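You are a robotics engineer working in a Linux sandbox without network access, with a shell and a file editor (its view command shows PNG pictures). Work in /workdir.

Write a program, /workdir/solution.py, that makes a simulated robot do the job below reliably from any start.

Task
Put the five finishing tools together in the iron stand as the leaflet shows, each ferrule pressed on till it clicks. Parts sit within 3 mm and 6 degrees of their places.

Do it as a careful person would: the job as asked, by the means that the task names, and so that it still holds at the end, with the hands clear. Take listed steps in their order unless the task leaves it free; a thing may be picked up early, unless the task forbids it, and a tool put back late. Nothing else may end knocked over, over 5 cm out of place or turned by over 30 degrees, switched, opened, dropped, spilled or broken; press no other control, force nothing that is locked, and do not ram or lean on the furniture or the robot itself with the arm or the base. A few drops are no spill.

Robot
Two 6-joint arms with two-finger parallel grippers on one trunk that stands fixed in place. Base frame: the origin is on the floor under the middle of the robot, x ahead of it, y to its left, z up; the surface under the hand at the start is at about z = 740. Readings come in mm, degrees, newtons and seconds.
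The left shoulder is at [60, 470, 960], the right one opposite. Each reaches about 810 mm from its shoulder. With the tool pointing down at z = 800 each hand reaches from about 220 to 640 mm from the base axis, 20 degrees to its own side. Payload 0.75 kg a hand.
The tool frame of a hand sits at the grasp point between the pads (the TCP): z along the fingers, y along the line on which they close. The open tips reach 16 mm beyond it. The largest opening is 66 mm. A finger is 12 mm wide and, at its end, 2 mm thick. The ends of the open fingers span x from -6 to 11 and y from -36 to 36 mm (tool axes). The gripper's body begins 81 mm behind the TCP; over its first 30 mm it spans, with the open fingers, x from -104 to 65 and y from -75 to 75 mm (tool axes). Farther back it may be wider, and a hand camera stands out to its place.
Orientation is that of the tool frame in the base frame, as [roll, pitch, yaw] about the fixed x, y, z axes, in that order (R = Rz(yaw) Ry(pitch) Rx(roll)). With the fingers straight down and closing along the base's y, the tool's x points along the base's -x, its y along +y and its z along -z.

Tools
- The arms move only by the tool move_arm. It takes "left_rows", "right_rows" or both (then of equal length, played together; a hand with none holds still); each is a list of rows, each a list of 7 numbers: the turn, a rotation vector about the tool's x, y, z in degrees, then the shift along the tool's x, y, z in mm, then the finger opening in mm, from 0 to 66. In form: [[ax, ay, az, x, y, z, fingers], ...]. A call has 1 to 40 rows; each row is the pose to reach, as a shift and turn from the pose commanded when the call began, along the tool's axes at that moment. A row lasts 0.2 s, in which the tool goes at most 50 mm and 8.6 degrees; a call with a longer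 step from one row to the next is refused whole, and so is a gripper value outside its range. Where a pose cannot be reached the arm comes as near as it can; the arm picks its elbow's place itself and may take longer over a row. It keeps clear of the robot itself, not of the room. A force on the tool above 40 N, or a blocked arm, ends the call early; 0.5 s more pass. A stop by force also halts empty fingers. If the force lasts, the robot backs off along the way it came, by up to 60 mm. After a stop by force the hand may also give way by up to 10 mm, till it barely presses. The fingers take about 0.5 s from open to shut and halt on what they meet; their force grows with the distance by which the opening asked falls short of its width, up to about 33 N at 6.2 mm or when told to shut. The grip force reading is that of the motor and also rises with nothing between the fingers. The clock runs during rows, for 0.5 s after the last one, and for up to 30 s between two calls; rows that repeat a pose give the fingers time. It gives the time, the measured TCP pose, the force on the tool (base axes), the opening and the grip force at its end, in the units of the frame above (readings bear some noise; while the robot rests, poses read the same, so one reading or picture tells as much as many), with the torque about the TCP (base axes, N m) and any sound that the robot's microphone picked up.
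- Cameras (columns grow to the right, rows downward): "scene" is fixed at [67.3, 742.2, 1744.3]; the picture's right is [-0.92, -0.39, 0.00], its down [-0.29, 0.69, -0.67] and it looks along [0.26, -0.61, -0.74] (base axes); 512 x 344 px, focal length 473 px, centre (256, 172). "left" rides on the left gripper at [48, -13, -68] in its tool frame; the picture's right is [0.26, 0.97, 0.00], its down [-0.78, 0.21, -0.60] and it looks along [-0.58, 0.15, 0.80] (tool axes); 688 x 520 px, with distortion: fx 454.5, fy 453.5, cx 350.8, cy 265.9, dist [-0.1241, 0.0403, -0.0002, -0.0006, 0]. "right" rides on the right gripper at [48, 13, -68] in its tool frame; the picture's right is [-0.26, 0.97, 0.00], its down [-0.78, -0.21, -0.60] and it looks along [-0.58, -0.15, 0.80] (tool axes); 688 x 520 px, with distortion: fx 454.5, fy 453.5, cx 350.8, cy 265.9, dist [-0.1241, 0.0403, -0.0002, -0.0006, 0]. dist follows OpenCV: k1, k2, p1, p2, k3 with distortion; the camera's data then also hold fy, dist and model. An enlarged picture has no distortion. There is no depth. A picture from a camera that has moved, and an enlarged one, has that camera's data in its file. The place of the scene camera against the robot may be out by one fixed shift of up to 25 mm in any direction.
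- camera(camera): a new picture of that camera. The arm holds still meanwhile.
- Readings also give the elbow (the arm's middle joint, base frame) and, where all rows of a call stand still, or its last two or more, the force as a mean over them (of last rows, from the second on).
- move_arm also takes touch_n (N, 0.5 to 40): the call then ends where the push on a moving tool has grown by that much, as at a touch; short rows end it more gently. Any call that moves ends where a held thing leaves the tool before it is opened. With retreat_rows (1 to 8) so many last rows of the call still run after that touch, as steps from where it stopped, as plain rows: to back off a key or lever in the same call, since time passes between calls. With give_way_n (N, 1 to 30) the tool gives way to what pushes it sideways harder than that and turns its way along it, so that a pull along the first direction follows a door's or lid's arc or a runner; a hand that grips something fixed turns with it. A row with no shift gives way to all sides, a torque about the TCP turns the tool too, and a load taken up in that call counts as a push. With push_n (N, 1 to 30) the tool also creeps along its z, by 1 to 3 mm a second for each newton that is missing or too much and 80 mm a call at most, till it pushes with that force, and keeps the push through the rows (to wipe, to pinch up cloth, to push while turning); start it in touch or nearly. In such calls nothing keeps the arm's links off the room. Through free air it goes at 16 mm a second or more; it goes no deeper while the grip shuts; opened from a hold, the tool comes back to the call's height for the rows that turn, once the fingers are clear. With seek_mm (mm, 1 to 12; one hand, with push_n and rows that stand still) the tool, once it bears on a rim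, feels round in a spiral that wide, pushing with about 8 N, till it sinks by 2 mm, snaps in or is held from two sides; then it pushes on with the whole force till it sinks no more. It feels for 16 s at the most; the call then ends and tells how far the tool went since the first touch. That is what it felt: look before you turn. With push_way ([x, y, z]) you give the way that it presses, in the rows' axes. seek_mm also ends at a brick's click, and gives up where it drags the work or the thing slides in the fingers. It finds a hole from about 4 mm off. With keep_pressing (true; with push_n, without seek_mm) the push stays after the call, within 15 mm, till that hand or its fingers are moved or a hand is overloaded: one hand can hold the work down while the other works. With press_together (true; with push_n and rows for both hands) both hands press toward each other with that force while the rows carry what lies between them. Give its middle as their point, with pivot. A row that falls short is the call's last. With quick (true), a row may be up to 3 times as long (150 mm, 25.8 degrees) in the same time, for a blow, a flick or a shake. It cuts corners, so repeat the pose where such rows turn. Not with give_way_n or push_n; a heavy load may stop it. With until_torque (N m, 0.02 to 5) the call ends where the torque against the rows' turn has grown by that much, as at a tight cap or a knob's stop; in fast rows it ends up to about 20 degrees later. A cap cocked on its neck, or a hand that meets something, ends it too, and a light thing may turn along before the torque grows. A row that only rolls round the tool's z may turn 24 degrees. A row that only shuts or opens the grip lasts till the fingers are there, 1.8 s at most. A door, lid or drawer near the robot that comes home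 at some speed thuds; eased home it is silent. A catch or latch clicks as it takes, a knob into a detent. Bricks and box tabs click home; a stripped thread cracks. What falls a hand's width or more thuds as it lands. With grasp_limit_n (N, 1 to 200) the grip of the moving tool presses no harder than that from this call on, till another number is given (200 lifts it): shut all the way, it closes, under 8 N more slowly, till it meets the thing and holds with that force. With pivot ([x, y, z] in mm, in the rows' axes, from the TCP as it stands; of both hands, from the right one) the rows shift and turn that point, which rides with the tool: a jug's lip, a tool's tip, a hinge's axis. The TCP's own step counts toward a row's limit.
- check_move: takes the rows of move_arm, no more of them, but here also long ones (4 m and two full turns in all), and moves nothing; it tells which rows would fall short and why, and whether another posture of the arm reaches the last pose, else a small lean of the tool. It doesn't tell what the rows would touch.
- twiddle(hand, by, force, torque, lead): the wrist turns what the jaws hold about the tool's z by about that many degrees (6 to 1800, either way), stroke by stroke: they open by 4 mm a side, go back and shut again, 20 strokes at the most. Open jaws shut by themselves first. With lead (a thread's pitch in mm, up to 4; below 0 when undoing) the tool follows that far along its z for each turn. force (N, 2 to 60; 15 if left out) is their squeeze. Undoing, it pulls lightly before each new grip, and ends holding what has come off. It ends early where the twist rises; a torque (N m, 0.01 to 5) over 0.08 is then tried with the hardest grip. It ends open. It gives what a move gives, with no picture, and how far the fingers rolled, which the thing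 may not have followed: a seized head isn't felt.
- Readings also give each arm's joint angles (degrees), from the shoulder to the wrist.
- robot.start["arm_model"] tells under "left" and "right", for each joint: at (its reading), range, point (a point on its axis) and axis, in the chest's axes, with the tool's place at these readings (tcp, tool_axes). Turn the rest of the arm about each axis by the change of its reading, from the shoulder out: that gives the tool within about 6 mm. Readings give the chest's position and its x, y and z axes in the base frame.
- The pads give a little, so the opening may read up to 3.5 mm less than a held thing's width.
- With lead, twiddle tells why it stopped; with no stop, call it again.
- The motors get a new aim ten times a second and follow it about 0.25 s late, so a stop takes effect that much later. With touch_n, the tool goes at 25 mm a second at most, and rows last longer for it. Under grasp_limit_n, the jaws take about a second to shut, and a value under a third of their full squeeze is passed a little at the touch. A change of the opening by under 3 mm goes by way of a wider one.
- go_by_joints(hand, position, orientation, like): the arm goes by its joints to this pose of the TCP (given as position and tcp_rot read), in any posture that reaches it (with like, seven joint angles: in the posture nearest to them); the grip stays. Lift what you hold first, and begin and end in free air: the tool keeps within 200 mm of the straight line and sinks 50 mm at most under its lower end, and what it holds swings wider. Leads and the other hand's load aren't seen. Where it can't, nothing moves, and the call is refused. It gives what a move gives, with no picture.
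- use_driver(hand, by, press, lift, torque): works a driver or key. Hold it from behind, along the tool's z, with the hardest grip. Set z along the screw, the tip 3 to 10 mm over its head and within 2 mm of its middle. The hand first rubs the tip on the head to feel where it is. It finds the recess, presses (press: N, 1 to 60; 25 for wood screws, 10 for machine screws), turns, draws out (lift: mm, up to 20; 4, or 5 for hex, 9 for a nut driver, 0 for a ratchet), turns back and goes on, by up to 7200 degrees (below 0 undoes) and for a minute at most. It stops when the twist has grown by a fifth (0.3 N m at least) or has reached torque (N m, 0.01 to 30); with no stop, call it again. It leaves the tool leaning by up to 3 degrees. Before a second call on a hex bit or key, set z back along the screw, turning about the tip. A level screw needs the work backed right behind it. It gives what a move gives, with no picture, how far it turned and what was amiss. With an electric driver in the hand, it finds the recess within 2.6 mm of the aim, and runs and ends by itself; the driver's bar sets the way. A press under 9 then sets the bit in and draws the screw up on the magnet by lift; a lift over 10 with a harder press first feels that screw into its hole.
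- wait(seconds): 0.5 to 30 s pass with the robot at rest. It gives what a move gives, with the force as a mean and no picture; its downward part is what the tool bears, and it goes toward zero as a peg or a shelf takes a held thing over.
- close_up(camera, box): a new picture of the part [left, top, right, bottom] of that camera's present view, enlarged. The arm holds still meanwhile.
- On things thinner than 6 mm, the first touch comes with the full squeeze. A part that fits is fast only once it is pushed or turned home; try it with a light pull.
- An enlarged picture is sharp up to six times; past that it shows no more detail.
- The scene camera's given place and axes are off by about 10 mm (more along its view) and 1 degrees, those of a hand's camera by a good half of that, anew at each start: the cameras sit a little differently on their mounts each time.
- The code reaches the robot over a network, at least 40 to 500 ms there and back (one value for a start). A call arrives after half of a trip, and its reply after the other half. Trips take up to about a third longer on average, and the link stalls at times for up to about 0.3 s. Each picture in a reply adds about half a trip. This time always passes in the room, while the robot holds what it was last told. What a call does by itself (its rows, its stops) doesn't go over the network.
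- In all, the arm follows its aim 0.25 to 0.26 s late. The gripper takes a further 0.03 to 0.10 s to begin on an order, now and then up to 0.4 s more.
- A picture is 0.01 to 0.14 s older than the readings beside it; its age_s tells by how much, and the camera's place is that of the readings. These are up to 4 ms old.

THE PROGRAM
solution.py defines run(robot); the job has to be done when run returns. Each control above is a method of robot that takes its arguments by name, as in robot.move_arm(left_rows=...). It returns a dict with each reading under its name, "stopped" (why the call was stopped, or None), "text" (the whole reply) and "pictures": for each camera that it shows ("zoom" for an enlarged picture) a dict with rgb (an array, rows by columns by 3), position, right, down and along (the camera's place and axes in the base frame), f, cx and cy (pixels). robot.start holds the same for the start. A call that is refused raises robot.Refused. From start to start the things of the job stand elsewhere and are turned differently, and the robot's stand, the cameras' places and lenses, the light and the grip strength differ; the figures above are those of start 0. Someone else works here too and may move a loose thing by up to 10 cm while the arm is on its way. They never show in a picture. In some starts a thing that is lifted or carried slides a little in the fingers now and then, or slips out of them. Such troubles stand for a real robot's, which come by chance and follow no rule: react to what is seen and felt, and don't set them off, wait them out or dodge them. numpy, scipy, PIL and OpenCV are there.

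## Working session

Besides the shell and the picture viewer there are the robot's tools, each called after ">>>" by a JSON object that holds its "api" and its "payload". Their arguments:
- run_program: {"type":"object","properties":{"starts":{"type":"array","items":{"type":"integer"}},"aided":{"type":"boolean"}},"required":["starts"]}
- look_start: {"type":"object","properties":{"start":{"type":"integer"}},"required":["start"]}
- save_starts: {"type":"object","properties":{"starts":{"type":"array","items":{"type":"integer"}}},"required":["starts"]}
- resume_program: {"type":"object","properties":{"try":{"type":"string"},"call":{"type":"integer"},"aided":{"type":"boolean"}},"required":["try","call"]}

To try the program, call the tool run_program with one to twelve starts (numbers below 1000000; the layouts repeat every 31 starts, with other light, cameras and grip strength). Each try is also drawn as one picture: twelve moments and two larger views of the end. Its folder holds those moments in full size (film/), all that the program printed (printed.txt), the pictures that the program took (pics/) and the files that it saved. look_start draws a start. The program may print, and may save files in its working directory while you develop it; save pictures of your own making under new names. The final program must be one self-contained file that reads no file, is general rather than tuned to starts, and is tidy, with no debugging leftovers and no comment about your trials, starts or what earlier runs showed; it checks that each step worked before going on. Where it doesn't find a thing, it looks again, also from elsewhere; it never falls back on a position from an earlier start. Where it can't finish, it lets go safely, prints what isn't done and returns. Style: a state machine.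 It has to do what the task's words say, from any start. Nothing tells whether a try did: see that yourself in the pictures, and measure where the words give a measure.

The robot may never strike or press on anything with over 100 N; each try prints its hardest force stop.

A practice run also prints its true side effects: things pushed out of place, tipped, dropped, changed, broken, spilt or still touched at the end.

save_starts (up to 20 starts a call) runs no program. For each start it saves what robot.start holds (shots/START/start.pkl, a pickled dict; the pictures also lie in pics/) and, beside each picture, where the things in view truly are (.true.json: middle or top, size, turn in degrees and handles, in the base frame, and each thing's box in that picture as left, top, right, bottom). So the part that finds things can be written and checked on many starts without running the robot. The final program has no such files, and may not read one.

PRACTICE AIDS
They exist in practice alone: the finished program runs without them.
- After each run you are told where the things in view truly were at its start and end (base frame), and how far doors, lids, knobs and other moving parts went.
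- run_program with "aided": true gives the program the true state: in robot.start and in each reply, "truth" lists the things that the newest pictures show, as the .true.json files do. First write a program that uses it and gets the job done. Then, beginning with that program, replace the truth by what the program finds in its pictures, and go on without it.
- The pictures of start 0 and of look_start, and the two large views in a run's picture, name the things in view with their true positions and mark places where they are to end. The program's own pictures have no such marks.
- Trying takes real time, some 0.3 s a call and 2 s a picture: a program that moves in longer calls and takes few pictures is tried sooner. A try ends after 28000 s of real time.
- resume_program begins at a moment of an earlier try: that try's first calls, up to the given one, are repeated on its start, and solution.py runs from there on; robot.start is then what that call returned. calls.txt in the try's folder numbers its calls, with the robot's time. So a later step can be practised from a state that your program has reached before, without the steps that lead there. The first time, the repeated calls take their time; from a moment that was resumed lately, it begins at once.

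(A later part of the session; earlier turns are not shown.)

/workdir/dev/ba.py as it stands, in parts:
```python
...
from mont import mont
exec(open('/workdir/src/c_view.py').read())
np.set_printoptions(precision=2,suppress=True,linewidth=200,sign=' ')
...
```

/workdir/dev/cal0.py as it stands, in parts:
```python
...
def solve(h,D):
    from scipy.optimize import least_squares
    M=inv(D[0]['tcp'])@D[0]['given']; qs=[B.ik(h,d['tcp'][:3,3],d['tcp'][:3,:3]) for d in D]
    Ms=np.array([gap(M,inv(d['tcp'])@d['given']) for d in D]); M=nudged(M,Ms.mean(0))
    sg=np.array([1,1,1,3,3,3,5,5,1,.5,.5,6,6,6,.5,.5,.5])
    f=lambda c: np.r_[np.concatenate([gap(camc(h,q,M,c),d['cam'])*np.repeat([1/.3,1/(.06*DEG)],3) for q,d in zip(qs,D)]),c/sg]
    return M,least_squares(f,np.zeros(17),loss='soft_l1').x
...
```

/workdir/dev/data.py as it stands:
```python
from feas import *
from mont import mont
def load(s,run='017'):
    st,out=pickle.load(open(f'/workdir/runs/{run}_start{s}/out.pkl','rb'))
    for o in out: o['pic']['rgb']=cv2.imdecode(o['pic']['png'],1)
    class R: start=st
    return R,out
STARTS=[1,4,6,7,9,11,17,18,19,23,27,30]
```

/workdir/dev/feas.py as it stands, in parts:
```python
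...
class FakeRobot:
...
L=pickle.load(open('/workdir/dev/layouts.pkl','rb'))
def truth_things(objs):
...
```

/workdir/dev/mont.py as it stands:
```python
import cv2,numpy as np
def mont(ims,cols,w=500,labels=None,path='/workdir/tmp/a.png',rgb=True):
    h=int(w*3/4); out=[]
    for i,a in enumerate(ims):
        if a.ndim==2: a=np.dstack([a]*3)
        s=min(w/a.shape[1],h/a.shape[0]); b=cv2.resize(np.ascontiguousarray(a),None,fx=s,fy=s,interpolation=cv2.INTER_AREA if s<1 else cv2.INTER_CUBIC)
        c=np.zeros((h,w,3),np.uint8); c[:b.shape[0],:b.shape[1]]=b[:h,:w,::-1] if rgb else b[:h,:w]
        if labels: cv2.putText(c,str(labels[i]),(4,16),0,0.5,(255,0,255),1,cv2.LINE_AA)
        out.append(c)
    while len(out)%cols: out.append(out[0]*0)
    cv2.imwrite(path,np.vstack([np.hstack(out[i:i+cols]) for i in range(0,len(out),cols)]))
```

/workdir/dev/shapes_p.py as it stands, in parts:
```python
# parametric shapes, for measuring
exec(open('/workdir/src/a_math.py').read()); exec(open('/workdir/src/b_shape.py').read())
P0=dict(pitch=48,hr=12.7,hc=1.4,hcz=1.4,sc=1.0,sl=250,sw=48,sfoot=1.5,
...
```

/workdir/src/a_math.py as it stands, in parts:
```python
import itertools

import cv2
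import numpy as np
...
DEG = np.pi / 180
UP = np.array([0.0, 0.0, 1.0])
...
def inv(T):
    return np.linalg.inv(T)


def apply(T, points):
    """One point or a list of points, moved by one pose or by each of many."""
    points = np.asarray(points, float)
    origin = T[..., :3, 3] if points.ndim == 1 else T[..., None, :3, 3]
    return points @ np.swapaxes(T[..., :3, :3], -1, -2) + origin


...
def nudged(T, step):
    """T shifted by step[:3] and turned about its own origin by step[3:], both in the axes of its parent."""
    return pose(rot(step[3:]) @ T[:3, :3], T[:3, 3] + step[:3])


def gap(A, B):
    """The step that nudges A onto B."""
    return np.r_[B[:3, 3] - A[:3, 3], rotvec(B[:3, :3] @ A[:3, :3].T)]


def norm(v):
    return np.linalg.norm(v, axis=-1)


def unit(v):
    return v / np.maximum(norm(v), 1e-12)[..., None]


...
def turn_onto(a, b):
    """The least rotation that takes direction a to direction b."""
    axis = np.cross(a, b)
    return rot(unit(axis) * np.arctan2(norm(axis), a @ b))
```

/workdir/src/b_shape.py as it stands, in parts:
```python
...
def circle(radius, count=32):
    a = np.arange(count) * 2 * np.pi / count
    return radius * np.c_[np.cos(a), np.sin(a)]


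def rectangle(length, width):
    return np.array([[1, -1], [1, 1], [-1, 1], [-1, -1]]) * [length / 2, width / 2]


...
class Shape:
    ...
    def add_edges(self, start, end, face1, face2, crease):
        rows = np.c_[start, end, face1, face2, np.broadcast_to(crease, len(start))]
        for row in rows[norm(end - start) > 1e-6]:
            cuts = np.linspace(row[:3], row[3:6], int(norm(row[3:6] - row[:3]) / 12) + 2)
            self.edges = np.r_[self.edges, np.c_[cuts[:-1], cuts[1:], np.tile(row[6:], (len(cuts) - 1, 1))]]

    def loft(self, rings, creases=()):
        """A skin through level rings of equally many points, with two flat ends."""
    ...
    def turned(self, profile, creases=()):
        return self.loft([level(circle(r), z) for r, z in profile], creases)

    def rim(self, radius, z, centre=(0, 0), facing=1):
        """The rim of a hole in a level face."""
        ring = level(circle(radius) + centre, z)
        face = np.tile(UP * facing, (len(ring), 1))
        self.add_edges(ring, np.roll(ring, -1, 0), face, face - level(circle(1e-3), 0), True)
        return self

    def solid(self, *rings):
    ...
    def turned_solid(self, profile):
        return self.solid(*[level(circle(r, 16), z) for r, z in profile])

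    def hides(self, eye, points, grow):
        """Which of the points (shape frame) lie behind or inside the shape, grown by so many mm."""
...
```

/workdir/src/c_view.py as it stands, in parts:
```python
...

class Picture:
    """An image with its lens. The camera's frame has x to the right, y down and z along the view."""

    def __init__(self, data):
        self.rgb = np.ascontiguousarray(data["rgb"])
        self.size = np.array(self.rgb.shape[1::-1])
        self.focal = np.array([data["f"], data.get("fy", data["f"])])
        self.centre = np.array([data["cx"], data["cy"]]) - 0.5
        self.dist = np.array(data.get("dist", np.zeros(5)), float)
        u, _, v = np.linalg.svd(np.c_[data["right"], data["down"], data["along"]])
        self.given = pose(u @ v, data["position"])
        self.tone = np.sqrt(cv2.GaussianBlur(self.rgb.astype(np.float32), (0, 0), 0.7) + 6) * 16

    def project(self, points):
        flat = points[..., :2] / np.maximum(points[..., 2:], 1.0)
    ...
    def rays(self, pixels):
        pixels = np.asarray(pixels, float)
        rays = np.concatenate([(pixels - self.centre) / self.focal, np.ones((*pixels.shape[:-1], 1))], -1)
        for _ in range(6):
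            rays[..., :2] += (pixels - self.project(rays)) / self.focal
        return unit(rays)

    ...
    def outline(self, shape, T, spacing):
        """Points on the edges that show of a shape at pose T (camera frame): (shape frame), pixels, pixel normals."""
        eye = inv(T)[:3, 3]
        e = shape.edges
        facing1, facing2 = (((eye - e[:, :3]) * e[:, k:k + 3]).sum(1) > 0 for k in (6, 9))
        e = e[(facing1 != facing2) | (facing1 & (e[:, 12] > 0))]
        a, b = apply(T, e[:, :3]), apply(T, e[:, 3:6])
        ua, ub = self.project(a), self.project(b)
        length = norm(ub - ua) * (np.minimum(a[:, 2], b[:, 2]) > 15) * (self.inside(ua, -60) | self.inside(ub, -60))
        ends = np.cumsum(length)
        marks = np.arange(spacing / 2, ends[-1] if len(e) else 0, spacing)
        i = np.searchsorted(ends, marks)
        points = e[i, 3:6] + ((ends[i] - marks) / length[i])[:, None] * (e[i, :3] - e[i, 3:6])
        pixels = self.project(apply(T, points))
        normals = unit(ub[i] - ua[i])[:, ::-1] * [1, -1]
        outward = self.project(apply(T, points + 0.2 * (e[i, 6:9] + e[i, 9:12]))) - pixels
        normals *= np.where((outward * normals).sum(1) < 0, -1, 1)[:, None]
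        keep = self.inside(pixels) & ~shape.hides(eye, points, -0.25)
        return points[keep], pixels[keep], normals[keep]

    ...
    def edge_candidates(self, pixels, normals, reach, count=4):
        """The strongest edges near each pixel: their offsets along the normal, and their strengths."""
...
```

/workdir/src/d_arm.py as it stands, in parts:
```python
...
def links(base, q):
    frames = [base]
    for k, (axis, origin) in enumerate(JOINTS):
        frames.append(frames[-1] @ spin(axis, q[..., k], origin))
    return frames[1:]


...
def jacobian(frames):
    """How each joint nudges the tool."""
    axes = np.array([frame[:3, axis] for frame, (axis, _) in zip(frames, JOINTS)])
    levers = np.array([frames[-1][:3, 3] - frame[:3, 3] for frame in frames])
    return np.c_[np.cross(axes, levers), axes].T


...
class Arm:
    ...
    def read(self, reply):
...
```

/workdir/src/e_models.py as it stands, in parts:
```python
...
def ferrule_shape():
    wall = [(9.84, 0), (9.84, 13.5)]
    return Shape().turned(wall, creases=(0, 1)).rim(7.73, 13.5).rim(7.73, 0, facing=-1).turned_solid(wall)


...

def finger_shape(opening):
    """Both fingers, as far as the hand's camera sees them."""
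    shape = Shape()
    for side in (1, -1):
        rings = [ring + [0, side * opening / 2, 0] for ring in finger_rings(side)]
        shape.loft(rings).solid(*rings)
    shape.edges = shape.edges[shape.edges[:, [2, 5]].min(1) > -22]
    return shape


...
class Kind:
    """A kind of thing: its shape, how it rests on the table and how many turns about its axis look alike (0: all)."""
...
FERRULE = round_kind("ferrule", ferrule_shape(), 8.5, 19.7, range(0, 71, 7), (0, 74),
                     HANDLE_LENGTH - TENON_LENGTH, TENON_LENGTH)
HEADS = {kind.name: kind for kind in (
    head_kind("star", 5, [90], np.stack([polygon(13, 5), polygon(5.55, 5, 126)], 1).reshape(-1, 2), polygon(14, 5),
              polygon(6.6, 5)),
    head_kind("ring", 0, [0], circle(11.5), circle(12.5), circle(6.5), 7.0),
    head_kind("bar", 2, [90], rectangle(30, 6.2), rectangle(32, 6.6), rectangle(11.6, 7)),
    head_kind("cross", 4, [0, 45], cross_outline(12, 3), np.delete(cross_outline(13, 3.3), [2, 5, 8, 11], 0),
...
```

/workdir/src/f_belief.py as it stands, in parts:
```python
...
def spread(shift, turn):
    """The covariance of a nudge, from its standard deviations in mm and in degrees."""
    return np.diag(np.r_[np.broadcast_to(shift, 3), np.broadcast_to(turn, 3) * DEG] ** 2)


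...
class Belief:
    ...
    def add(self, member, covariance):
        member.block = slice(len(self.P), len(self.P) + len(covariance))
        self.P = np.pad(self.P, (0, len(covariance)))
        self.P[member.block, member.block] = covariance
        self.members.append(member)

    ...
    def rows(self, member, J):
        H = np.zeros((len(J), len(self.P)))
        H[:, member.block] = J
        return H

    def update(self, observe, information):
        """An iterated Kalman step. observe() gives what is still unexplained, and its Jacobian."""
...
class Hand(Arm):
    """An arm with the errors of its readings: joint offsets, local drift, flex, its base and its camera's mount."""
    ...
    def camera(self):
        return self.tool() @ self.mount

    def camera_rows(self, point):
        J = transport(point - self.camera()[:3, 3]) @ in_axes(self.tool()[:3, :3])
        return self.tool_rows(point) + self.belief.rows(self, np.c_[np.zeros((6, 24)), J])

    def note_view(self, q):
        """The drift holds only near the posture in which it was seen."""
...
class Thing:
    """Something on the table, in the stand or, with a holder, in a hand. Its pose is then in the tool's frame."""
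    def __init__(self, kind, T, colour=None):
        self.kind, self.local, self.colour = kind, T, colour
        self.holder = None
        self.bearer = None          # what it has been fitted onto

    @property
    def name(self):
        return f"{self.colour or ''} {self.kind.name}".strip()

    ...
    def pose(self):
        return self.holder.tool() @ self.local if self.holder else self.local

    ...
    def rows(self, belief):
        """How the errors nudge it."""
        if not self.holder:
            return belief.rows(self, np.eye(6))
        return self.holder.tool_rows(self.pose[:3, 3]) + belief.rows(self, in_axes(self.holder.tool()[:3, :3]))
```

View /workdir/tmp/a.png

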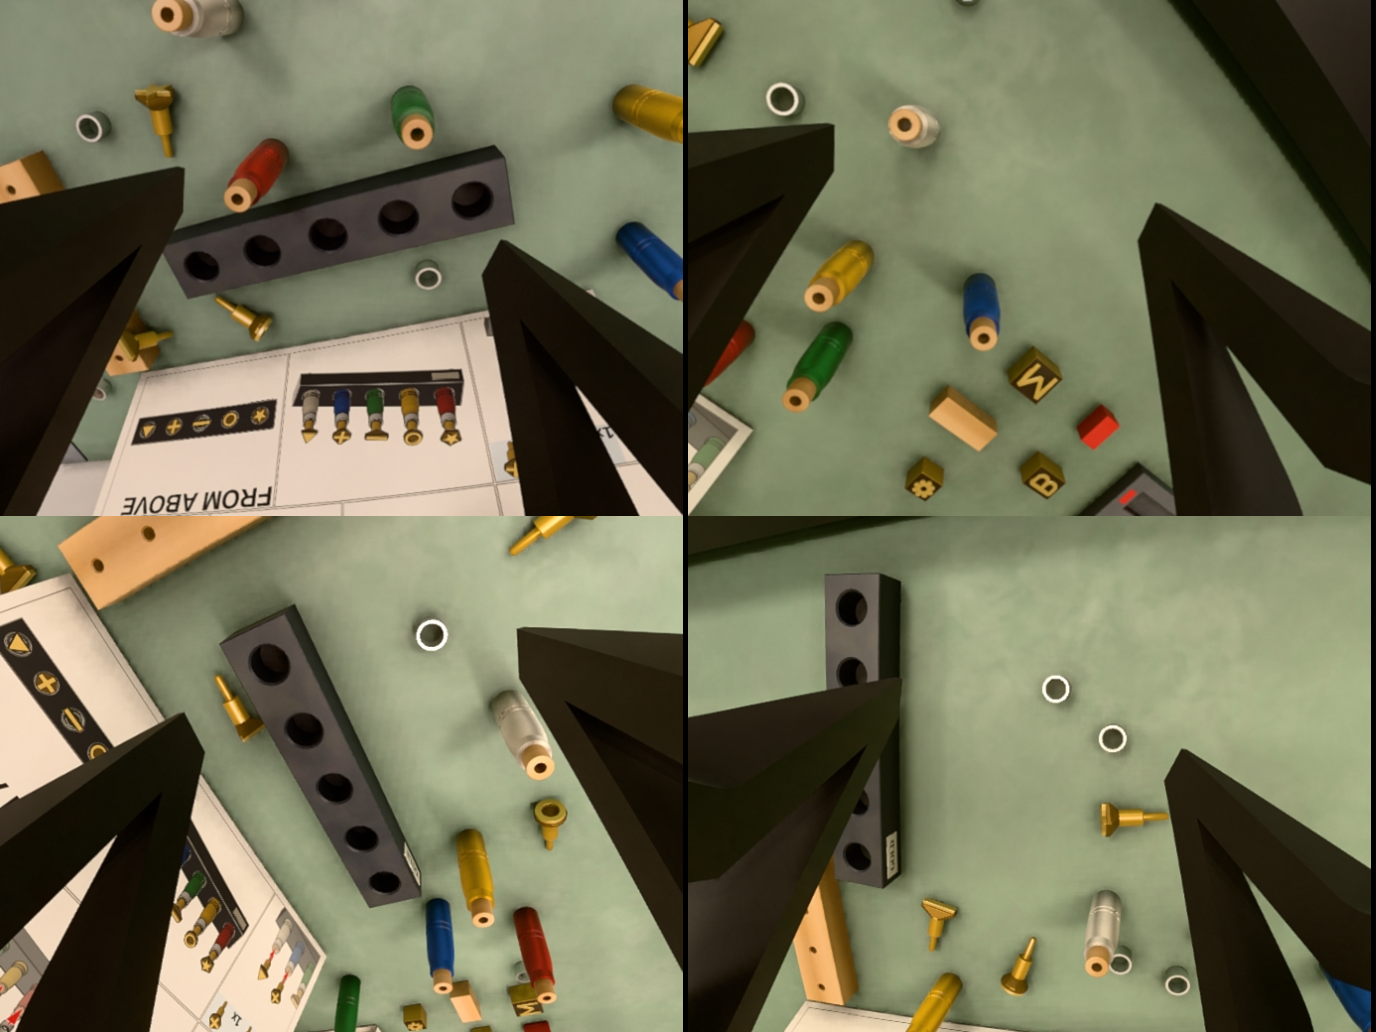

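```bash
cd /workdir/dev; export OMP_NUM_THREADS=1; df -h /workdir | tail -1; du -sh ../runs; ls ../runs/017_start1/pics | head -4; ls ../runs/017_start1/pics | wc -l; ls ../shots/1/pics; python -c "
from data import *
for o in L[1]: print({k:(np.round(v,1).tolist() if not isinstance(v,(str,dict,type(None))) else v) for k,v in o.items() if k in('name','centre','size','yaw','tilt')})
ims=[FakeRobot(s).start['pictures']['scene']['rgb'] for s in (1,5,12,16,22,28)]
mont(ims,3,512)
import json
d=pickle.load(open('../runs/005_start0/out.pkl','rb')); print(type(d),len(d))
"
```

```text
/dev/vda        252G  2.0G   80G   3% /
431M	../runs
000_left.json
000_left.png
000_right.json
000_right.png
46
000_left.json
000_left.png
000_left.true.json
000_right.json
000_right.png
000_right.true.json
000_scene.json
000_scene.png
000_scene.true.json
{'name': 'iron tool stand', 'centre': [511.0, 54.0, 757.0], 'size': [250.0, 48.0, 34.0], 'yaw': 91.0, 'tilt': 0}
{'name': 'red handle', 'centre': [453.0, 27.0, 785.0], 'size': [24.0, 24.0, 90.0], 'yaw': 44.0, 'tilt': 0}
{'name': 'star head', 'centre': [410.0, -40.0, 749.0], 'size': [27.0, 26.0, 51.0], 'yaw': -110.0, 'tilt': 79}
{'name': 'yellow handle', 'centre': [479.0, 271.0, 785.0], 'size': [24.0, 24.0, 90.0], 'yaw': -82.0, 'tilt': 0}
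{'name': 'ring head', 'centre': [575.0, -49.0, 748.0], 'size': [25.0, 25.0, 51.0], 'yaw': 138.0, 'tilt': 78}
{'name': 'green handle', 'centre': [444.0, 128.0, 785.0], 'size': [24.0, 24.0, 90.0], 'yaw': 112.0, 'tilt': 0}
{'name': 'bar head', 'centre': [573.0, -135.0, 762.0], 'size': [32.0, 13.0, 51.0], 'yaw': 45.0, 'tilt': 36}
{'name': 'blue handle', 'centre': [581.0, 272.0, 785.0], 'size': [24.0, 24.0, 90.0], 'yaw': 86.0, 'tilt': 0}
{'name': 'cross head', 'centre': [338.0, 108.0, 748.0], 'size': [26.0, 26.0, 51.0], 'yaw': 30.0, 'tilt': 77}
{'name': 'white handle', 'centre': [358.0, 30.0, 785.0], 'size': [24.0, 24.0, 90.0], 'yaw': 171.0, 'tilt': 0}
{'name': 'triangle head', 'centre': [563.0, -212.0, 750.0], 'size': [26.0, 23.0, 51.0], 'yaw': 93.0, 'tilt': 87}
{'name': 'ferrule', 'centre': [313.0, -19.0, 747.0], 'size': [20.0, 19.0, 14.0], 'yaw': -166.0, 'tilt': 0}
{'name': 'ferrule', 'centre': [395.0, -92.0, 747.0], 'size': [20.0, 19.0, 14.0], 'yaw': 161.0, 'tilt': 0}
{'name': 'ferrule', 'centre': [631.0, -238.0, 747.0], 'size': [20.0, 19.0, 14.0], 'yaw': 18.0, 'tilt': 0}
{'name': 'ferrule', 'centre': [574.0, 113.0, 747.0], 'size': [20.0, 19.0, 14.0], 'yaw': -169.0, 'tilt': 0}
{'name': 'ferrule', 'centre': [360.0, -229.0, 747.0], 'size': [20.0, 19.0, 14.0], 'yaw': 90.0, 'tilt': 0}
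<class 'list'> 33
```

View /workdir/tmp/a.png

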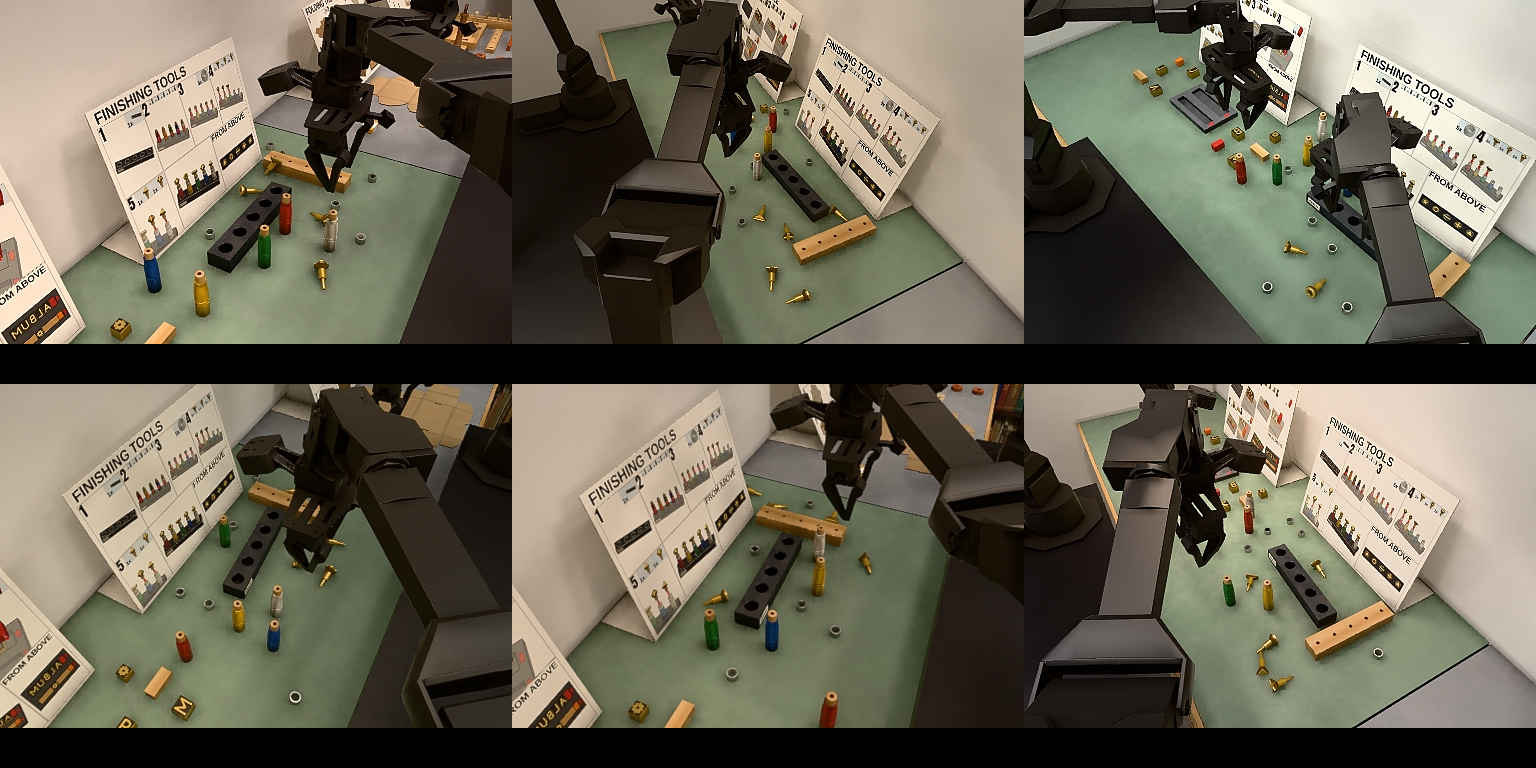

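```bash
cd /workdir; python - <<'E'
import re
p='src/c_view.py'; s=open(p).read()
s=s.replace('''        self.tone = np.sqrt(cv2.GaussianBlur(self.rgb.astype(np.float32), (0, 0), 0.7) + 6) * 16

''','''        self.data = data

    @cached_property
    def tone(self):
        return np.sqrt(cv2.GaussianBlur(self.rgb.astype(np.float32), (0, 0), 0.7) + 6) * 16

    @cached_property
    def half(self):
        lens = {key: self.data[key] / 2 for key in ("f", "fy", "cx", "cy") if key in self.data}
        return Picture({**self.data, **lens, "rgb": cv2.resize(self.rgb, None, None, 0.5, 0.5, cv2.INTER_AREA)})

    def halved(self, times):
        return self.half.halved(times - 1) if times else self

''')
s=s.replace('''class Picture:''','''def edge_field(tone):
    """Each pixel's edge as a vector at twice the angle of its normal, nearly 1 long for a clear edge."""
    gx, gy = (cv2.Sobel(tone, -1, *order, scale=1 / 8) for order in ((1, 0), (0, 1)))
    ones = np.ones((1, 3))
    field = np.dstack([cv2.transform(gx * gx - gy * gy, ones), cv2.transform(2 * gx * gy, ones)])
    return field / (cv2.transform(gx * gx + gy * gy, ones) + 16)[..., None]


def doubled(normals):
    return np.c_[normals[:, 0] ** 2 - normals[:, 1] ** 2, 2 * normals[:, 0] * normals[:, 1]].astype(np.float32)


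class Picture:''')
s=s.replace('''        marks = np.arange(spacing / 2, ends[-1] if len(e) else 0, spacing)
''','''        total = length.sum()
        marks = np.arange(spacing / 2, total, max(spacing, total / 260))
''')
open(p,'w').write(s)
p='src/a_math.py'; s=open(p).read()
s=s.replace("import itertools\n","import itertools\nfrom functools import cached_property, lru_cache\n")
open(p,'w').write(s)
p='src/b_shape.py'; s=open(p).read()
s=s.replace('''    def rim(self, radius, z, centre=(0, 0), facing=1):
        """The rim of a hole in a level face."""
        ring = level(circle(radius) + centre, z)
        face = np.tile(UP * facing, (len(ring), 1))
        self.add_edges(ring, np.roll(ring, -1, 0), face, face - level(circle(1e-3), 0), True)
        return self
''','''    def rim(self, radius, z, centre=(0, 0), facing=1, wall=1e-3):
        """The rim of a hole in a level face; with a wall, it also shows from within the hole."""
        ring = level(circle(radius) + centre, z)
        face = np.tile(UP * facing, (len(ring), 1))
        self.add_edges(ring, np.roll(ring, -1, 0), face, face * (1 - wall) - level(circle(wall), 0), True)
        return self
''')
open(p,'w').write(s)
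p='src/e_models.py'; s=open(p).read()
s=s.replace('''    wall = [(9.84, 0), (9.84, 13.5)]
    return Shape().turned(wall, creases=(0, 1)).rim(7.73, 13.5).rim(7.73, 0, facing=-1).turned_solid(wall)
''','''    shape = Shape().turned([(9.84, 0), (9.84, 13.5)], creases=(0, 1))
    shape.rim(7.73, 13.5, wall=1).rim(7.73, 0, facing=-1, wall=1)
    for k in range(12):
        shape.solid(*[level(circle(r, 12)[[k - 1, k]], z) for r in (8.0, 9.9) for z in (0, 13.5)])
    return shape
''')
s=s.replace('''def finger_shape(opening):
''','''@lru_cache(64)
def finger_shape(opening):
''')
s=s.replace('''        shape.loft(rings).solid(*rings)
    shape.edges''','''        root = level(rectangle(54, 25) + [2, side * (opening / 2 + 18.5)], -44)
        shape.loft(rings).solid(*rings).solid(rings[0], root, root - 14 * UP)
    shape.edges''')
open(p,'w').write(s)
E
cat > src/g_fit.py <<'E'
# ---------------------------------------------------------------------------------------------------------------------
# Laying shapes onto pictures
# ---------------------------------------------------------------------------------------------------------------------

class Shot:
    """A picture from a hand's camera, with the things that may show in it."""

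    def __init__(self, hand, data, things):
        self.hand, self.things = hand, things
        self.picture = Picture(data)
        frames = links(hand.base, hand.q)
        tool = self.picture.given @ inv(hand.given_mount)
        self.q = hand.q + np.linalg.solve(jacobian(frames), gap(frames[-1], tool))
        self.fingers = Thing(Kind("fingers", finger_shape(round(hand.width, 1)), [], 1), np.eye(4))
        self.fingers.holder = hand
        self.fields = {}
        self.settle()

    def settle(self):
        """Takes the camera and the things from the belief as it now is."""
        self.camera = self.hand.camera()
        self.eye, self.to_camera = self.camera[:3, 3], inv(self.camera)
        self.poses = {thing: thing.pose for thing in [self.fingers, *self.things]}

    def pixels(self, points):
        return self.picture.project(apply(self.to_camera, points))

    def scale(self, point):
        """Pixels to the mm."""
        return self.picture.focal[0] / max(apply(self.to_camera, point)[2], 40)

    def screens(self, thing, T):
        """The others that may hide some of a thing at a pose."""
        def cone(shape, place):
            sight = apply(place, shape.middle) - self.eye
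            return unit(sight), np.arcsin(min((shape.radius + 4) / norm(sight), 1)) * 1.1

        axis, angle = cone(thing.kind.shape, T)
        cones = {other: cone(other.kind.shape, place) for other, place in self.poses.items() if other is not thing}
        return [other for other, (way, width) in cones.items() if way @ axis > np.cos(min(angle + width, np.pi))]

    def hidden(self, points, screens):
        hidden = np.zeros(len(points), bool)
        for other in screens:
            into = inv(self.poses[other])
            grow = 0.7 if other is self.fingers else 0.3
            hidden |= other.kind.shape.hides(apply(into, self.eye), apply(into, points), grow)
        return hidden

    def outline(self, shape, T, screens, level=0):
        """The edge points of a shape that show: in the base frame, in the picture, and their normals there."""
        points, pixels, normals = self.picture.halved(level).outline(shape, self.to_camera @ T, 3)
        points = apply(T, points)
        shown = ~self.hidden(points, screens)
        return points[shown], pixels[shown], normals[shown]

    def silhouette(self, thing, grow=0):
        """A mask of the picture where a thing is."""
        mask = np.zeros(self.picture.rgb.shape[:2], np.uint8)
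        for piece in thing.kind.shape.pieces:
            corners = apply(self.to_camera @ thing.pose, piece)
            if len(corners) == 8:
                corners = np.concatenate([np.linspace(corners, other, 7) for other in corners]).reshape(-1, 3)
            corners = corners[corners[:, 2] > 0.55 * norm(corners)]
            if len(corners) > 2:
                hull = cv2.convexHull(np.round(self.picture.project(corners)).astype(np.int32))
                cv2.fillConvexPoly(mask, hull, 1)
                cv2.polylines(mask, [hull], True, 1, 2 * grow + 1)
        return mask.view(bool)

    def field(self, level):
        if level not in self.fields:
            self.fields[level] = cv2.GaussianBlur(edge_field(self.picture.halved(level).tone), (0, 0), 0.9)
        return self.fields[level]

    def motion(self, T, points, normals, level=0):
        """How far nudges of a thing at T move its points along directions in the picture."""
        local = apply(self.to_camera, points)
        picture = self.picture.halved(level)
        gradient = np.c_[normals, -(normals * local[:, :2]).sum(1) / local[:, 2]] * picture.focal[0] / local[:, 2:]
        gradient *= 1 + 2 * picture.dist[0] * (local[:, :2] ** 2).sum(1, keepdims=True) / local[:, 2:] ** 2 * 0.7
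        gradient = gradient @ self.camera[:3, :3].T
        return np.c_[gradient, np.cross(points - T[:3, 3], gradient)]

    def search(self, kind, T, doubt, screens, count):
        """The few likeliest poses near T, by trying all shifts of a few bent outlines; and the picture level used."""
        shape = kind.shape
        points, pixels, normals = self.outline(shape, T, screens)
        if len(points) < 10:
            return [], 0
        moves = np.stack([self.motion(T, points, normals * 0 + way) for way in np.eye(2)], 1)
        shift = moves.mean(0)
        blur = shift @ doubt @ shift.T
        root = np.linalg.cholesky(doubt)
        _, sizes, modes = np.linalg.svd(np.einsum("px,pxn->pn", normals, moves - shift) @ root, full_matrices=False)
        sizes /= np.sqrt(len(points))
        wide = np.sqrt(np.linalg.eigvalsh(blur)[-1])
        coarsest = np.log2(self.scale(points.mean(0)) * min(shape.radius, 22) / 14)
        level = int(np.clip(min(np.log2(max(wide / 4, sizes[0])), coarsest), 0, 3))
        if max(wide, sizes[0]) < 1.2 * 2 ** level:
            return [T], level

        reach = int(min(3 * wide / 2 ** level, 90)) + 2
        field = np.pad(self.field(level), ((reach, reach), (reach, reach), (0, 0)))
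        offsets = np.stack(np.meshgrid(*[np.arange(-reach, reach + 1)] * 2), -1) * 2 ** level
        penalty = 0.008 * (offsets @ np.linalg.inv(blur + np.eye(2)) * offsets).sum(-1)
        some = slice(None, None, len(points) // 90 + 1)
        local, ways = apply(inv(T), points[some]), doubled(normals[some])
        steps = [min(int(size / 2 ** level / 1.1), most) for size, most in zip(sizes, (6, 2, 1))]
        picture, found = self.picture.halved(level), []
        for amounts in itertools.product(*[np.arange(-k, k + 1) * 2.6 / (k + 0.5) for k in steps]):
            if norm(amounts) < 2.7:
                bend = root @ (np.array(amounts) @ modes[:3])
                bent = nudged(T, bend - doubt @ shift.T @ np.linalg.solve(blur, shift @ bend))
                spots = picture.project(apply(self.to_camera @ bent, local))
                score = -penalty - 0.008 * norm(amounts) ** 2
                for (x, y), way in zip(np.clip(np.round(spots), 0, picture.size - 1).astype(int), ways / len(ways)):
                    score += field[y:y + 2 * reach + 1, x:x + 2 * reach + 1] @ way
                offset = offsets.reshape(-1, 2)[score.argmax()]
                sight = spots.mean(0) + [[0, 0], offset / 2 ** level]
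                swing = pose(turn_onto(*picture.rays(sight)))
                found.append((score.max(), self.camera @ swing @ self.to_camera @ bent))
        return [place for _, place in sorted(found, key=lambda option: -option[0])[:count]], level

    def fit(self, thing, doubt, count=1, kind=None, T=None):
        """The best fit of a thing within a doubt about its pose, or None where too little of it would show."""
        kind, T = kind or thing.kind, self.poses[thing] if T is None else T
        screens = self.screens(thing, T)
        starts, level = self.search(kind, T, doubt, screens, count)
        fits = [Fit(self, kind, T, doubt, start, self.screens(thing, start), level) for start in starts]
        return max((fit for fit in fits if fit.count), key=lambda fit: fit.agreement, default=None)


class Fit:
    """A shape laid onto a picture's edges: its pose, how well the edges agree with it and what they tell."""

    def __init__(self, shot, kind, expected, doubt, T, screens, coarse):
        self.kind, self.count, self.agreement = kind, 0, 0.0
        scale = shot.scale(apply(T, kind.shape.middle))
        prior = np.linalg.inv(doubt)
        finer = [(level, blur) for level in range(coarse, -1, -1) for blur in (1.3, 0.9)]
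        for level, blur in [(coarse, 2.6), (coarse, 1.8), *finer]:
            blur += 0.05 * scale / 2 ** level
            points, pixels, normals = shot.outline(kind.shape, T, screens, level)
            if len(points) < 8:
                return
            offsets, strengths = shot.picture.halved(level).edge_candidates(pixels, normals, int(2.5 * blur) + 2)
            best = (np.log(strengths + 1e-3) - offsets ** 2 / (4 * blur ** 2)).argmax(1)
            rest, strength = offsets[np.arange(len(best)), best], strengths[np.arange(len(best)), best]
            weights = np.clip((strength - 1.3) / 3, 0, 1) / (1 + (rest / blur) ** 2 / 2) ** 2
            J = np.c_[shot.motion(T, points, normals, level), np.ones(len(points))]     # last: all edges seem fatter
            if kind.fold == 0:
                J[:, 3:6] -= np.outer(J[:, 3:6] @ T[:3, 2], T[:3, 2])
            weighted = J.T * weights * min(1, 60 / len(points)) / (0.5 * blur) ** 2
            H, g = weighted @ J, weighted @ rest
            share = H[:6, 6] / (H[6, 6] + 1 / 0.35 ** 2)
            H, g = H[:6, :6] - np.outer(share, H[6, :6]), g[:6] - share * g[6]
            step = np.linalg.solve(H + prior, g + prior @ gap(T, expected))
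            T = nudged(T, step)
        self.pose, self.count, self.agreement = T, len(points), weights.mean()
        self.shown = len(points) / len(shot.outline(kind.shape, T, [])[0].tolist() or [0])
        self.seen = shot.to_camera @ T
        self.beyond = np.linalg.solve(H + 1e-3 * prior, g - H @ step)       # what the edges alone would add
        floor = spread(0.02 + 3e-4 * norm(T[:3, 3] - shot.eye), 0.05)
        self.information = np.linalg.solve(np.eye(6) + H @ floor, H)

    def observer(self, hand, thing):
        def observe():
            T = thing.pose
            return gap(T, hand.camera() @ self.seen) + self.beyond, relative_rows(hand, thing)
        return observe

    def surprise(self, hand, thing):
        """The squared distance of the fit from the belief, in standard deviations."""
        rest, H = self.observer(hand, thing)()
        return rest @ np.linalg.solve(np.eye(6) + self.information @ H @ hand.belief.P @ H.T, self.information @ rest)


def relative_rows(hand, thing):
    """How the errors nudge a thing as seen from a hand's camera."""
    return thing.rows(hand.belief) - hand.camera_rows(thing.pose[:3, 3])


def relative_doubt(hand, thing):
    H = relative_rows(hand, thing)
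    return H @ hand.belief.P @ H.T
E
python - <<'E'
p='/workdir/src/f_belief.py'; s=open(p).read()
s=s.replace("        self.bearer = None          # what it has been fitted onto\n","        self.bearer = None          # what it has been fitted onto\n        self.block = slice(0, 0)    # its place in the belief\n")
s=s.replace('''        H[:, member.block] = J
''','''        H[:, member.block] = J if member in self.members else 0
''')
open(p,'w').write(s)
E
cat > dev/t_track.py <<'E'
from data import *
import time
def draw(shot,things,scale=1):
    im=cv2.resize((255*(shot.picture.rgb/255.)**.7).astype(np.uint8),None,fx=scale,fy=scale,interpolation=cv2.INTER_CUBIC)
    shot.settle()
    for t in things:
        X,u,n=shot.outline(t.kind.shape,t.pose,shot.screens(t,t.pose))
        for a in u: cv2.circle(im,tuple(int(v) for v in np.round(((a+.5)*scale-.5)*8)),6,(0,255,255) if getattr(t,'ok',1) else (255,0,0),-1,cv2.LINE_AA,3)
    return im
def setup(s):
    R,out=load(s); B=Belief(); hands={k:Hand(R,k,B) for k in SHOULDERS}
    things=truth_things(L[s%31])
    for t in things:
        B.add(t,spread((.4,.4,.05),(.05,.05,.4)) if t.kind.name not in HEADS else spread((2,2,1.5),3))
    return out,B,hands,things
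if __name__=='__main__':
  for s in map(int,sys.argv[1:]):
    out,B,hands,things=setup(s); ims=[]; t0=time.time(); stats={}
    for i,o in enumerate(out):
        h=hands[o['side']]; h.q=o['q']; h.width=o['w']
        sh=Shot(h,o['pic'],things); h.note_view(sh.q); sh.settle(); txt=[]
        first=sum(p['side']==o['side'] for p in out[:i])<2
        for t in [sh.fingers]*first+sorted(things,key=lambda t:-t.kind.shape.radius):
            D=relative_doubt(h,t)*2+spread(.2,.2)
            f=sh.fit(t,D,3 if first else 1)
            if f is None: continue
            su=f.surprise(h,t); t.ok=f.agreement>.5 and su<60
            txt.append(f'{t.name[:4]}{f.count}:{f.agreement:.2f}/{su:.0f}')
            if f.count>25: stats.setdefault(t.name if t.kind is not FERRULE else 'fer',[]).append((f.agreement,su))
            if t.ok and f.count>25: B.update(f.observer(h,t),f.information); sh.settle()
        if len(sys.argv)==2: print(i,' '.join(txt)); ims.append(draw(sh,things+[sh.fingers]))
    print(s,f'{time.time()-t0:.1f}s',{k:f'{np.percentile(np.array(v)[:,0],10):.2f}/{np.median(np.array(v)[:,0]):.2f}/{np.median(np.array(v)[:,1]):.0f}' for k,v in stats.items()})
    for h in hands.values(): print(h.offsets/DEG,h.flex,gap(h.base,h.origin)/[1,1,1,DEG,DEG,DEG],gap(h.given_mount,h.mount)/[1,1,1,DEG,DEG,DEG])
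    if ims: mont([ims[k] for k in (0,5,11,16)],2,688)
E
cd dev; export OMP_NUM_THREADS=1; python t_track.py 1
```

```text
0 fing257:0.99/2 stan250:0.80/1 red 103:0.87/9 yell52:0.68/7 gree105:0.89/5 blue66:0.79/22 whit78:0.81/4 bar111:0.33/14 star141:0.70/3 ring106:0.55/6 ferr78:0.79/10 ferr18:0.58/3 ferr68:0.76/6
1 fing256:0.98/0 stan218:0.78/10 red 81:0.79/13 yell106:0.73/7 gree97:0.85/8 blue109:0.88/8 whit80:0.76/4 star74:0.78/7 cros110:0.81/1 ring107:0.55/8 ferr64:0.75/7 ferr69:0.76/6
2 stan143:0.89/3 yell100:0.83/7 gree46:0.76/2 blue100:0.80/9 cros33:0.80/3 ferr11:0.69/2
3 stan20:0.99/1 yell102:0.78/5 gree15:0.87/1 blue43:0.85/1 cros90:0.69/3
4 stan38:0.91/11 red 72:0.85/10 yell111:0.84/5 gree51:0.79/6 blue27:0.85/1 whit91:0.72/3 star43:0.59/11 cros95:0.70/3 ferr64:0.74/4
5 stan188:0.93/3 red 110:0.81/9 gree46:0.81/4 whit99:0.82/2 star41:0.68/5 cros131:0.77/11 ring21:0.53/6 ferr73:0.73/7
6 stan164:0.90/6 red 124:0.83/9 whit110:0.71/8 tria52:0.27/4 bar79:0.25/16 star142:0.70/8 ring25:0.68/10 ferr83:0.70/7 ferr73:0.79/6 ferr55:0.64/13
7 stan203:0.79/7 red 123:0.90/6 whit130:0.75/1 tria80:0.34/4 bar86:0.33/3 star138:0.73/3 ring128:0.68/4 ferr57:0.64/6 ferr71:0.76/10 ferr16:0.48/9 ferr49:0.56/9
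8 stan178:0.67/30 ring120:0.77/17 ferr90:0.76/4
9 stan62:0.73/16 yell116:0.84/12 blue89:0.82/9 ferr55:0.76/1
10 blue99:0.85/8
11 fing239:0.94/2 stan256:0.77/5 red 99:0.86/11 yell48:0.73/4 gree99:0.83/7 blue43:0.85/2 bar142:0.26/61 star71:0.86/11 ring87:0.66/10 ferr92:0.78/25 ferr56:0.69/8
12 fing240:0.92/0 stan188:0.84/8 red 43:0.76/5 whit26:0.56/9 tria107:0.71/1 bar26:0.38/10 star98:0.75/5 ring77:0.67/6 ferr73:0.73/5 ferr75:0.69/5 ferr73:0.80/5
13 stan16:0.92/7 tria65:0.61/9 ferr72:0.74/4 ferr79:0.78/34
14 stan190:0.90/3 red 94:0.75/5 whit91:0.70/7 star133:0.71/11 cros127:0.73/3 ring88:0.68/7 ferr76:0.65/45 ferr79:0.73/4 ferr37:0.69/0
15 stan129:0.96/2 red 113:0.83/6 yell53:0.73/3 gree26:0.84/2 whit106:0.74/8 star48:0.69/5 cros131:0.73/6 ring28:0.83/1 ferr92:0.69/41 ferr55:0.70/5
16 stan217:0.87/25 red 124:0.87/5 gree116:0.85/10 blue90:0.82/3 star46:0.83/6 ferr64:0.75/4
17 stan126:0.70/17 bar39:0.26/9 ring130:0.78/5 ferr69:0.88/6
18 tria94:0.65/6 bar173:0.25/45 ring126:0.76/1
19 tria132:0.75/5 bar114:0.08/26 ferr81:0.78/3
1 3.3s {'fingers': '0.93/0.96/1', 'stand': '0.72/0.84/7', 'red handle': '0.76/0.83/9', 'yellow handle': '0.71/0.76/6', 'green handle': '0.78/0.84/5', 'blue handle': '0.80/0.85/8', 'white handle': '0.67/0.74/4', 'bar': '0.20/0.26/15', 'star': '0.68/0.71/6', 'ring': '0.55/0.68/6', 'fer': '0.65/0.74/6', 'cross': '0.70/0.73/3', 'triangle': '0.31/0.63/4'}
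[ 0.33  0.34 -0.07 -0.53 -0.72 -1.83] [ 0.00 -0.18  0.03  0.23  0.22  0.00] [-3.13 -0.62  2.76  0.09  0.08  0.00] [ 4.15 -0.07  5.19 -0.12  0.27  0.55]
[ 1.56 -0.83  0.62 -5.13  0.63 -2.35] [ 0.00  0.18 -0.06  0.13 -0.53  0.00] [ 4.42  4.12  1.46 -0.49  0.31 -0.00] [-4.49 -1.14 -2.81  0.40 -0.10 -0.52]
```

View /workdir/tmp/a.png

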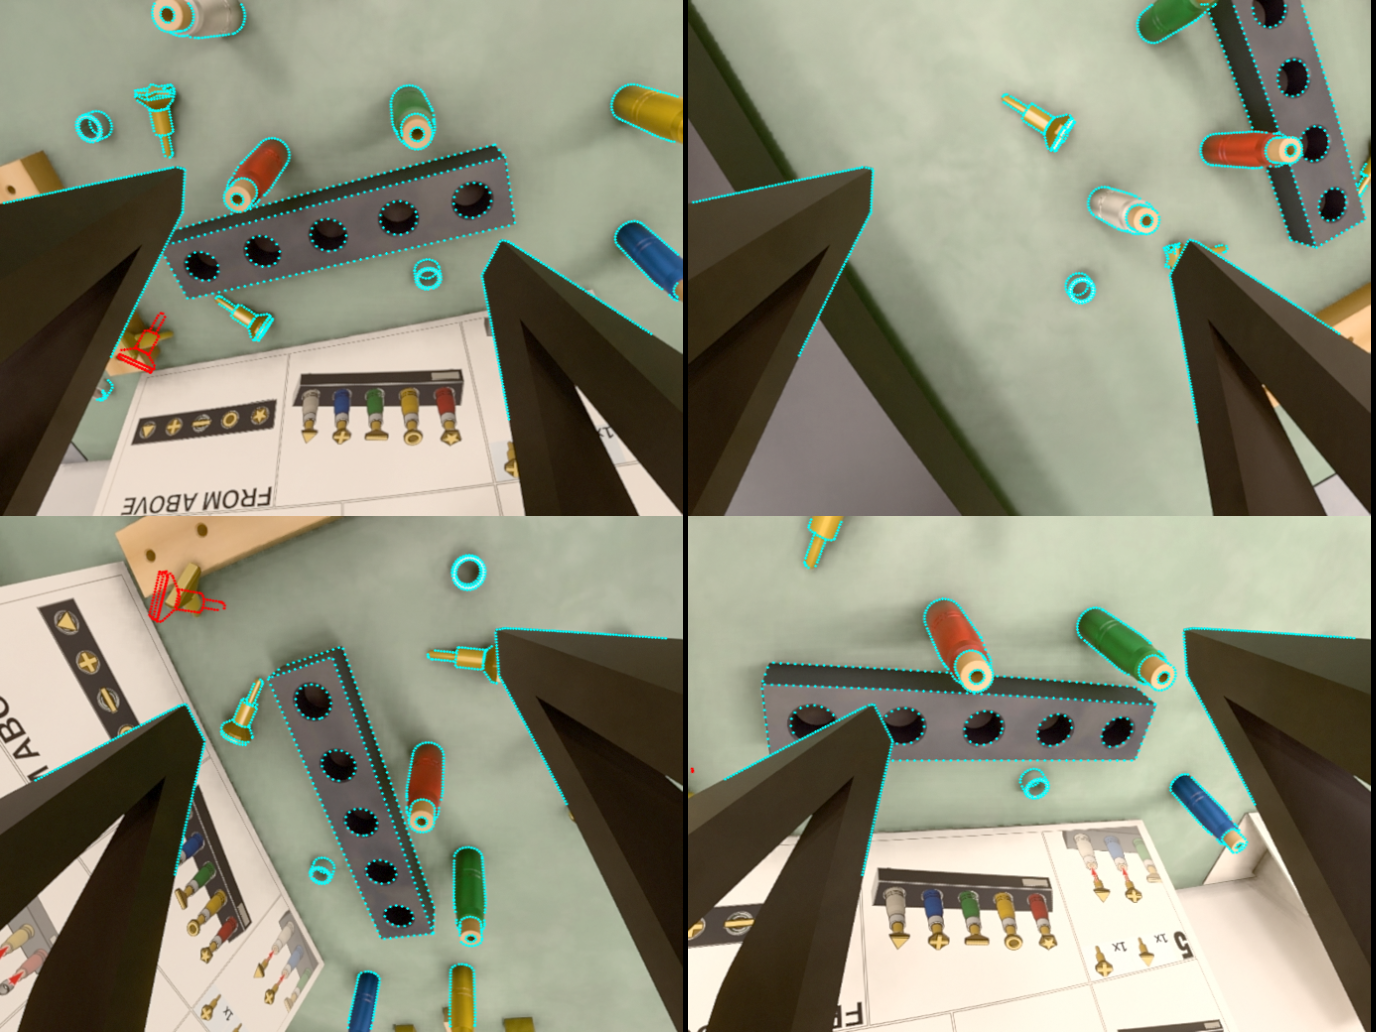

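```bash
cd /workdir/dev; export OMP_NUM_THREADS=1; python t_track.py 4 6 7 9 11 17 18 19 23 27 30 | grep -v '^\['| sed "s/'//g; s/ handle//g"
```

```text
4 2.6s {fingers: 0.93/0.97/4, stand: 0.67/0.90/6, green: 0.80/0.83/5, triangle: 0.68/0.74/5, bar: 0.75/0.79/2, star: 0.63/0.71/5, cross: 0.64/0.70/11, ring: 0.24/0.32/7, fer: 0.65/0.72/6, red: 0.77/0.83/4, blue: 0.84/0.85/2, white: 0.71/0.73/3, yellow: 0.74/0.79/5}
6 2.5s {fingers: 0.93/0.96/2, stand: 0.66/0.85/5, yellow: 0.77/0.80/8, white: 0.70/0.71/5, bar: 0.72/0.75/4, star: 0.59/0.66/3, cross: 0.21/0.29/6, fer: 0.55/0.65/7, red: 0.65/0.78/8, green: 0.75/0.78/10, blue: 0.66/0.72/6, triangle: 0.55/0.67/9, ring: 0.65/0.71/4}
7 2.4s {fingers: 0.95/0.96/2, stand: 0.67/0.82/6, red: 0.75/0.82/6, yellow: 0.63/0.82/5, green: 0.75/0.80/5, blue: 0.78/0.85/6, star: 0.69/0.73/3, cross: 0.71/0.78/4, fer: 0.58/0.73/6, white: 0.70/0.77/3, ring: 0.62/0.78/3, triangle: 0.70/0.82/4, bar: 0.71/0.77/3}
9 2.4s {fingers: 0.97/0.97/2, stand: 0.72/0.86/8, yellow: 0.76/0.83/5, green: 0.85/0.87/7, triangle: 0.65/0.78/8, bar: 0.55/0.75/11, cross: 0.63/0.69/6, fer: 0.60/0.72/6, red: 0.71/0.82/3, blue: 0.77/0.84/2, white: 0.59/0.72/9, star: 0.59/0.72/4, ring: 0.67/0.75/5}
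11 2.8s {fingers: 0.96/0.97/1, stand: 0.71/0.84/4, yellow: 0.74/0.80/6, green: 0.76/0.81/10, triangle: 0.71/0.74/5, bar: 0.75/0.77/5, ring: 0.62/0.72/5, fer: 0.65/0.74/5, red: 0.77/0.83/7, blue: 0.84/0.87/5, white: 0.69/0.77/3, star: 0.65/0.70/2, cross: 0.70/0.74/4}
17 2.6s {fingers: 0.69/0.82/2, stand: 0.77/0.87/11, green: 0.78/0.83/5, white: 0.72/0.76/3, triangle: 0.66/0.74/8, bar: 0.72/0.80/8, star: 0.63/0.71/4, cross: 0.70/0.75/5, fer: 0.55/0.63/8, red: 0.63/0.63/12, blue: 0.81/0.83/5, yellow: 0.78/0.79/3, ring: 0.42/0.66/7}
18 2.5s {fingers: 0.97/0.97/1, stand: 0.69/0.83/5, yellow: 0.78/0.82/5, green: 0.81/0.88/2, blue: 0.82/0.88/4, white: 0.48/0.75/5, triangle: 0.64/0.78/8, bar: 0.21/0.58/5, cross: 0.70/0.75/3, fer: 0.64/0.73/5, red: 0.78/0.81/4, ring: 0.73/0.77/3, star: 0.66/0.73/2}
19 2.6s {fingers: 0.96/0.97/2, stand: 0.65/0.83/8, red: 0.71/0.77/9, yellow: 0.72/0.79/4, blue: 0.74/0.76/5, triangle: 0.72/0.75/8, bar: 0.72/0.78/3, ring: 0.67/0.72/4, fer: 0.55/0.69/8, green: 0.79/0.88/4, star: 0.65/0.72/5, white: 0.65/0.74/9, cross: 0.39/0.54/8}
23 2.5s {fingers: 0.96/0.97/1, stand: 0.62/0.75/11, red: 0.61/0.86/4, yellow: 0.59/0.72/7, blue: 0.83/0.87/5, white: 0.66/0.76/3, bar: 0.76/0.81/4, star: 0.64/0.68/10, ring: 0.49/0.71/4, fer: 0.64/0.75/5, green: 0.81/0.89/6, triangle: 0.74/0.76/6, cross: 0.64/0.72/7}
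27 2.3s {fingers: 0.94/0.97/1, stand: 0.61/0.84/8, red: 0.80/0.83/8, blue: 0.81/0.87/5, white: 0.65/0.70/4, bar: 0.52/0.65/3, cross: 0.67/0.70/4, ring: 0.64/0.74/23, fer: 0.63/0.73/8, yellow: 0.73/0.76/5, green: 0.74/0.80/5, triangle: 0.71/0.74/3, star: 0.67/0.68/6}
30 2.4s {fingers: 0.96/0.98/2, stand: 0.72/0.81/5, red: 0.77/0.84/5, triangle: 0.68/0.73/6, bar: 0.67/0.70/5, fer: 0.67/0.77/6, blue: 0.73/0.85/2, yellow: 0.78/0.81/4, white: 0.74/0.77/4, green: 0.89/0.89/6, cross: 0.57/0.76/7, star: 0.67/0.70/3, ring: 0.23/0.26/16}
```

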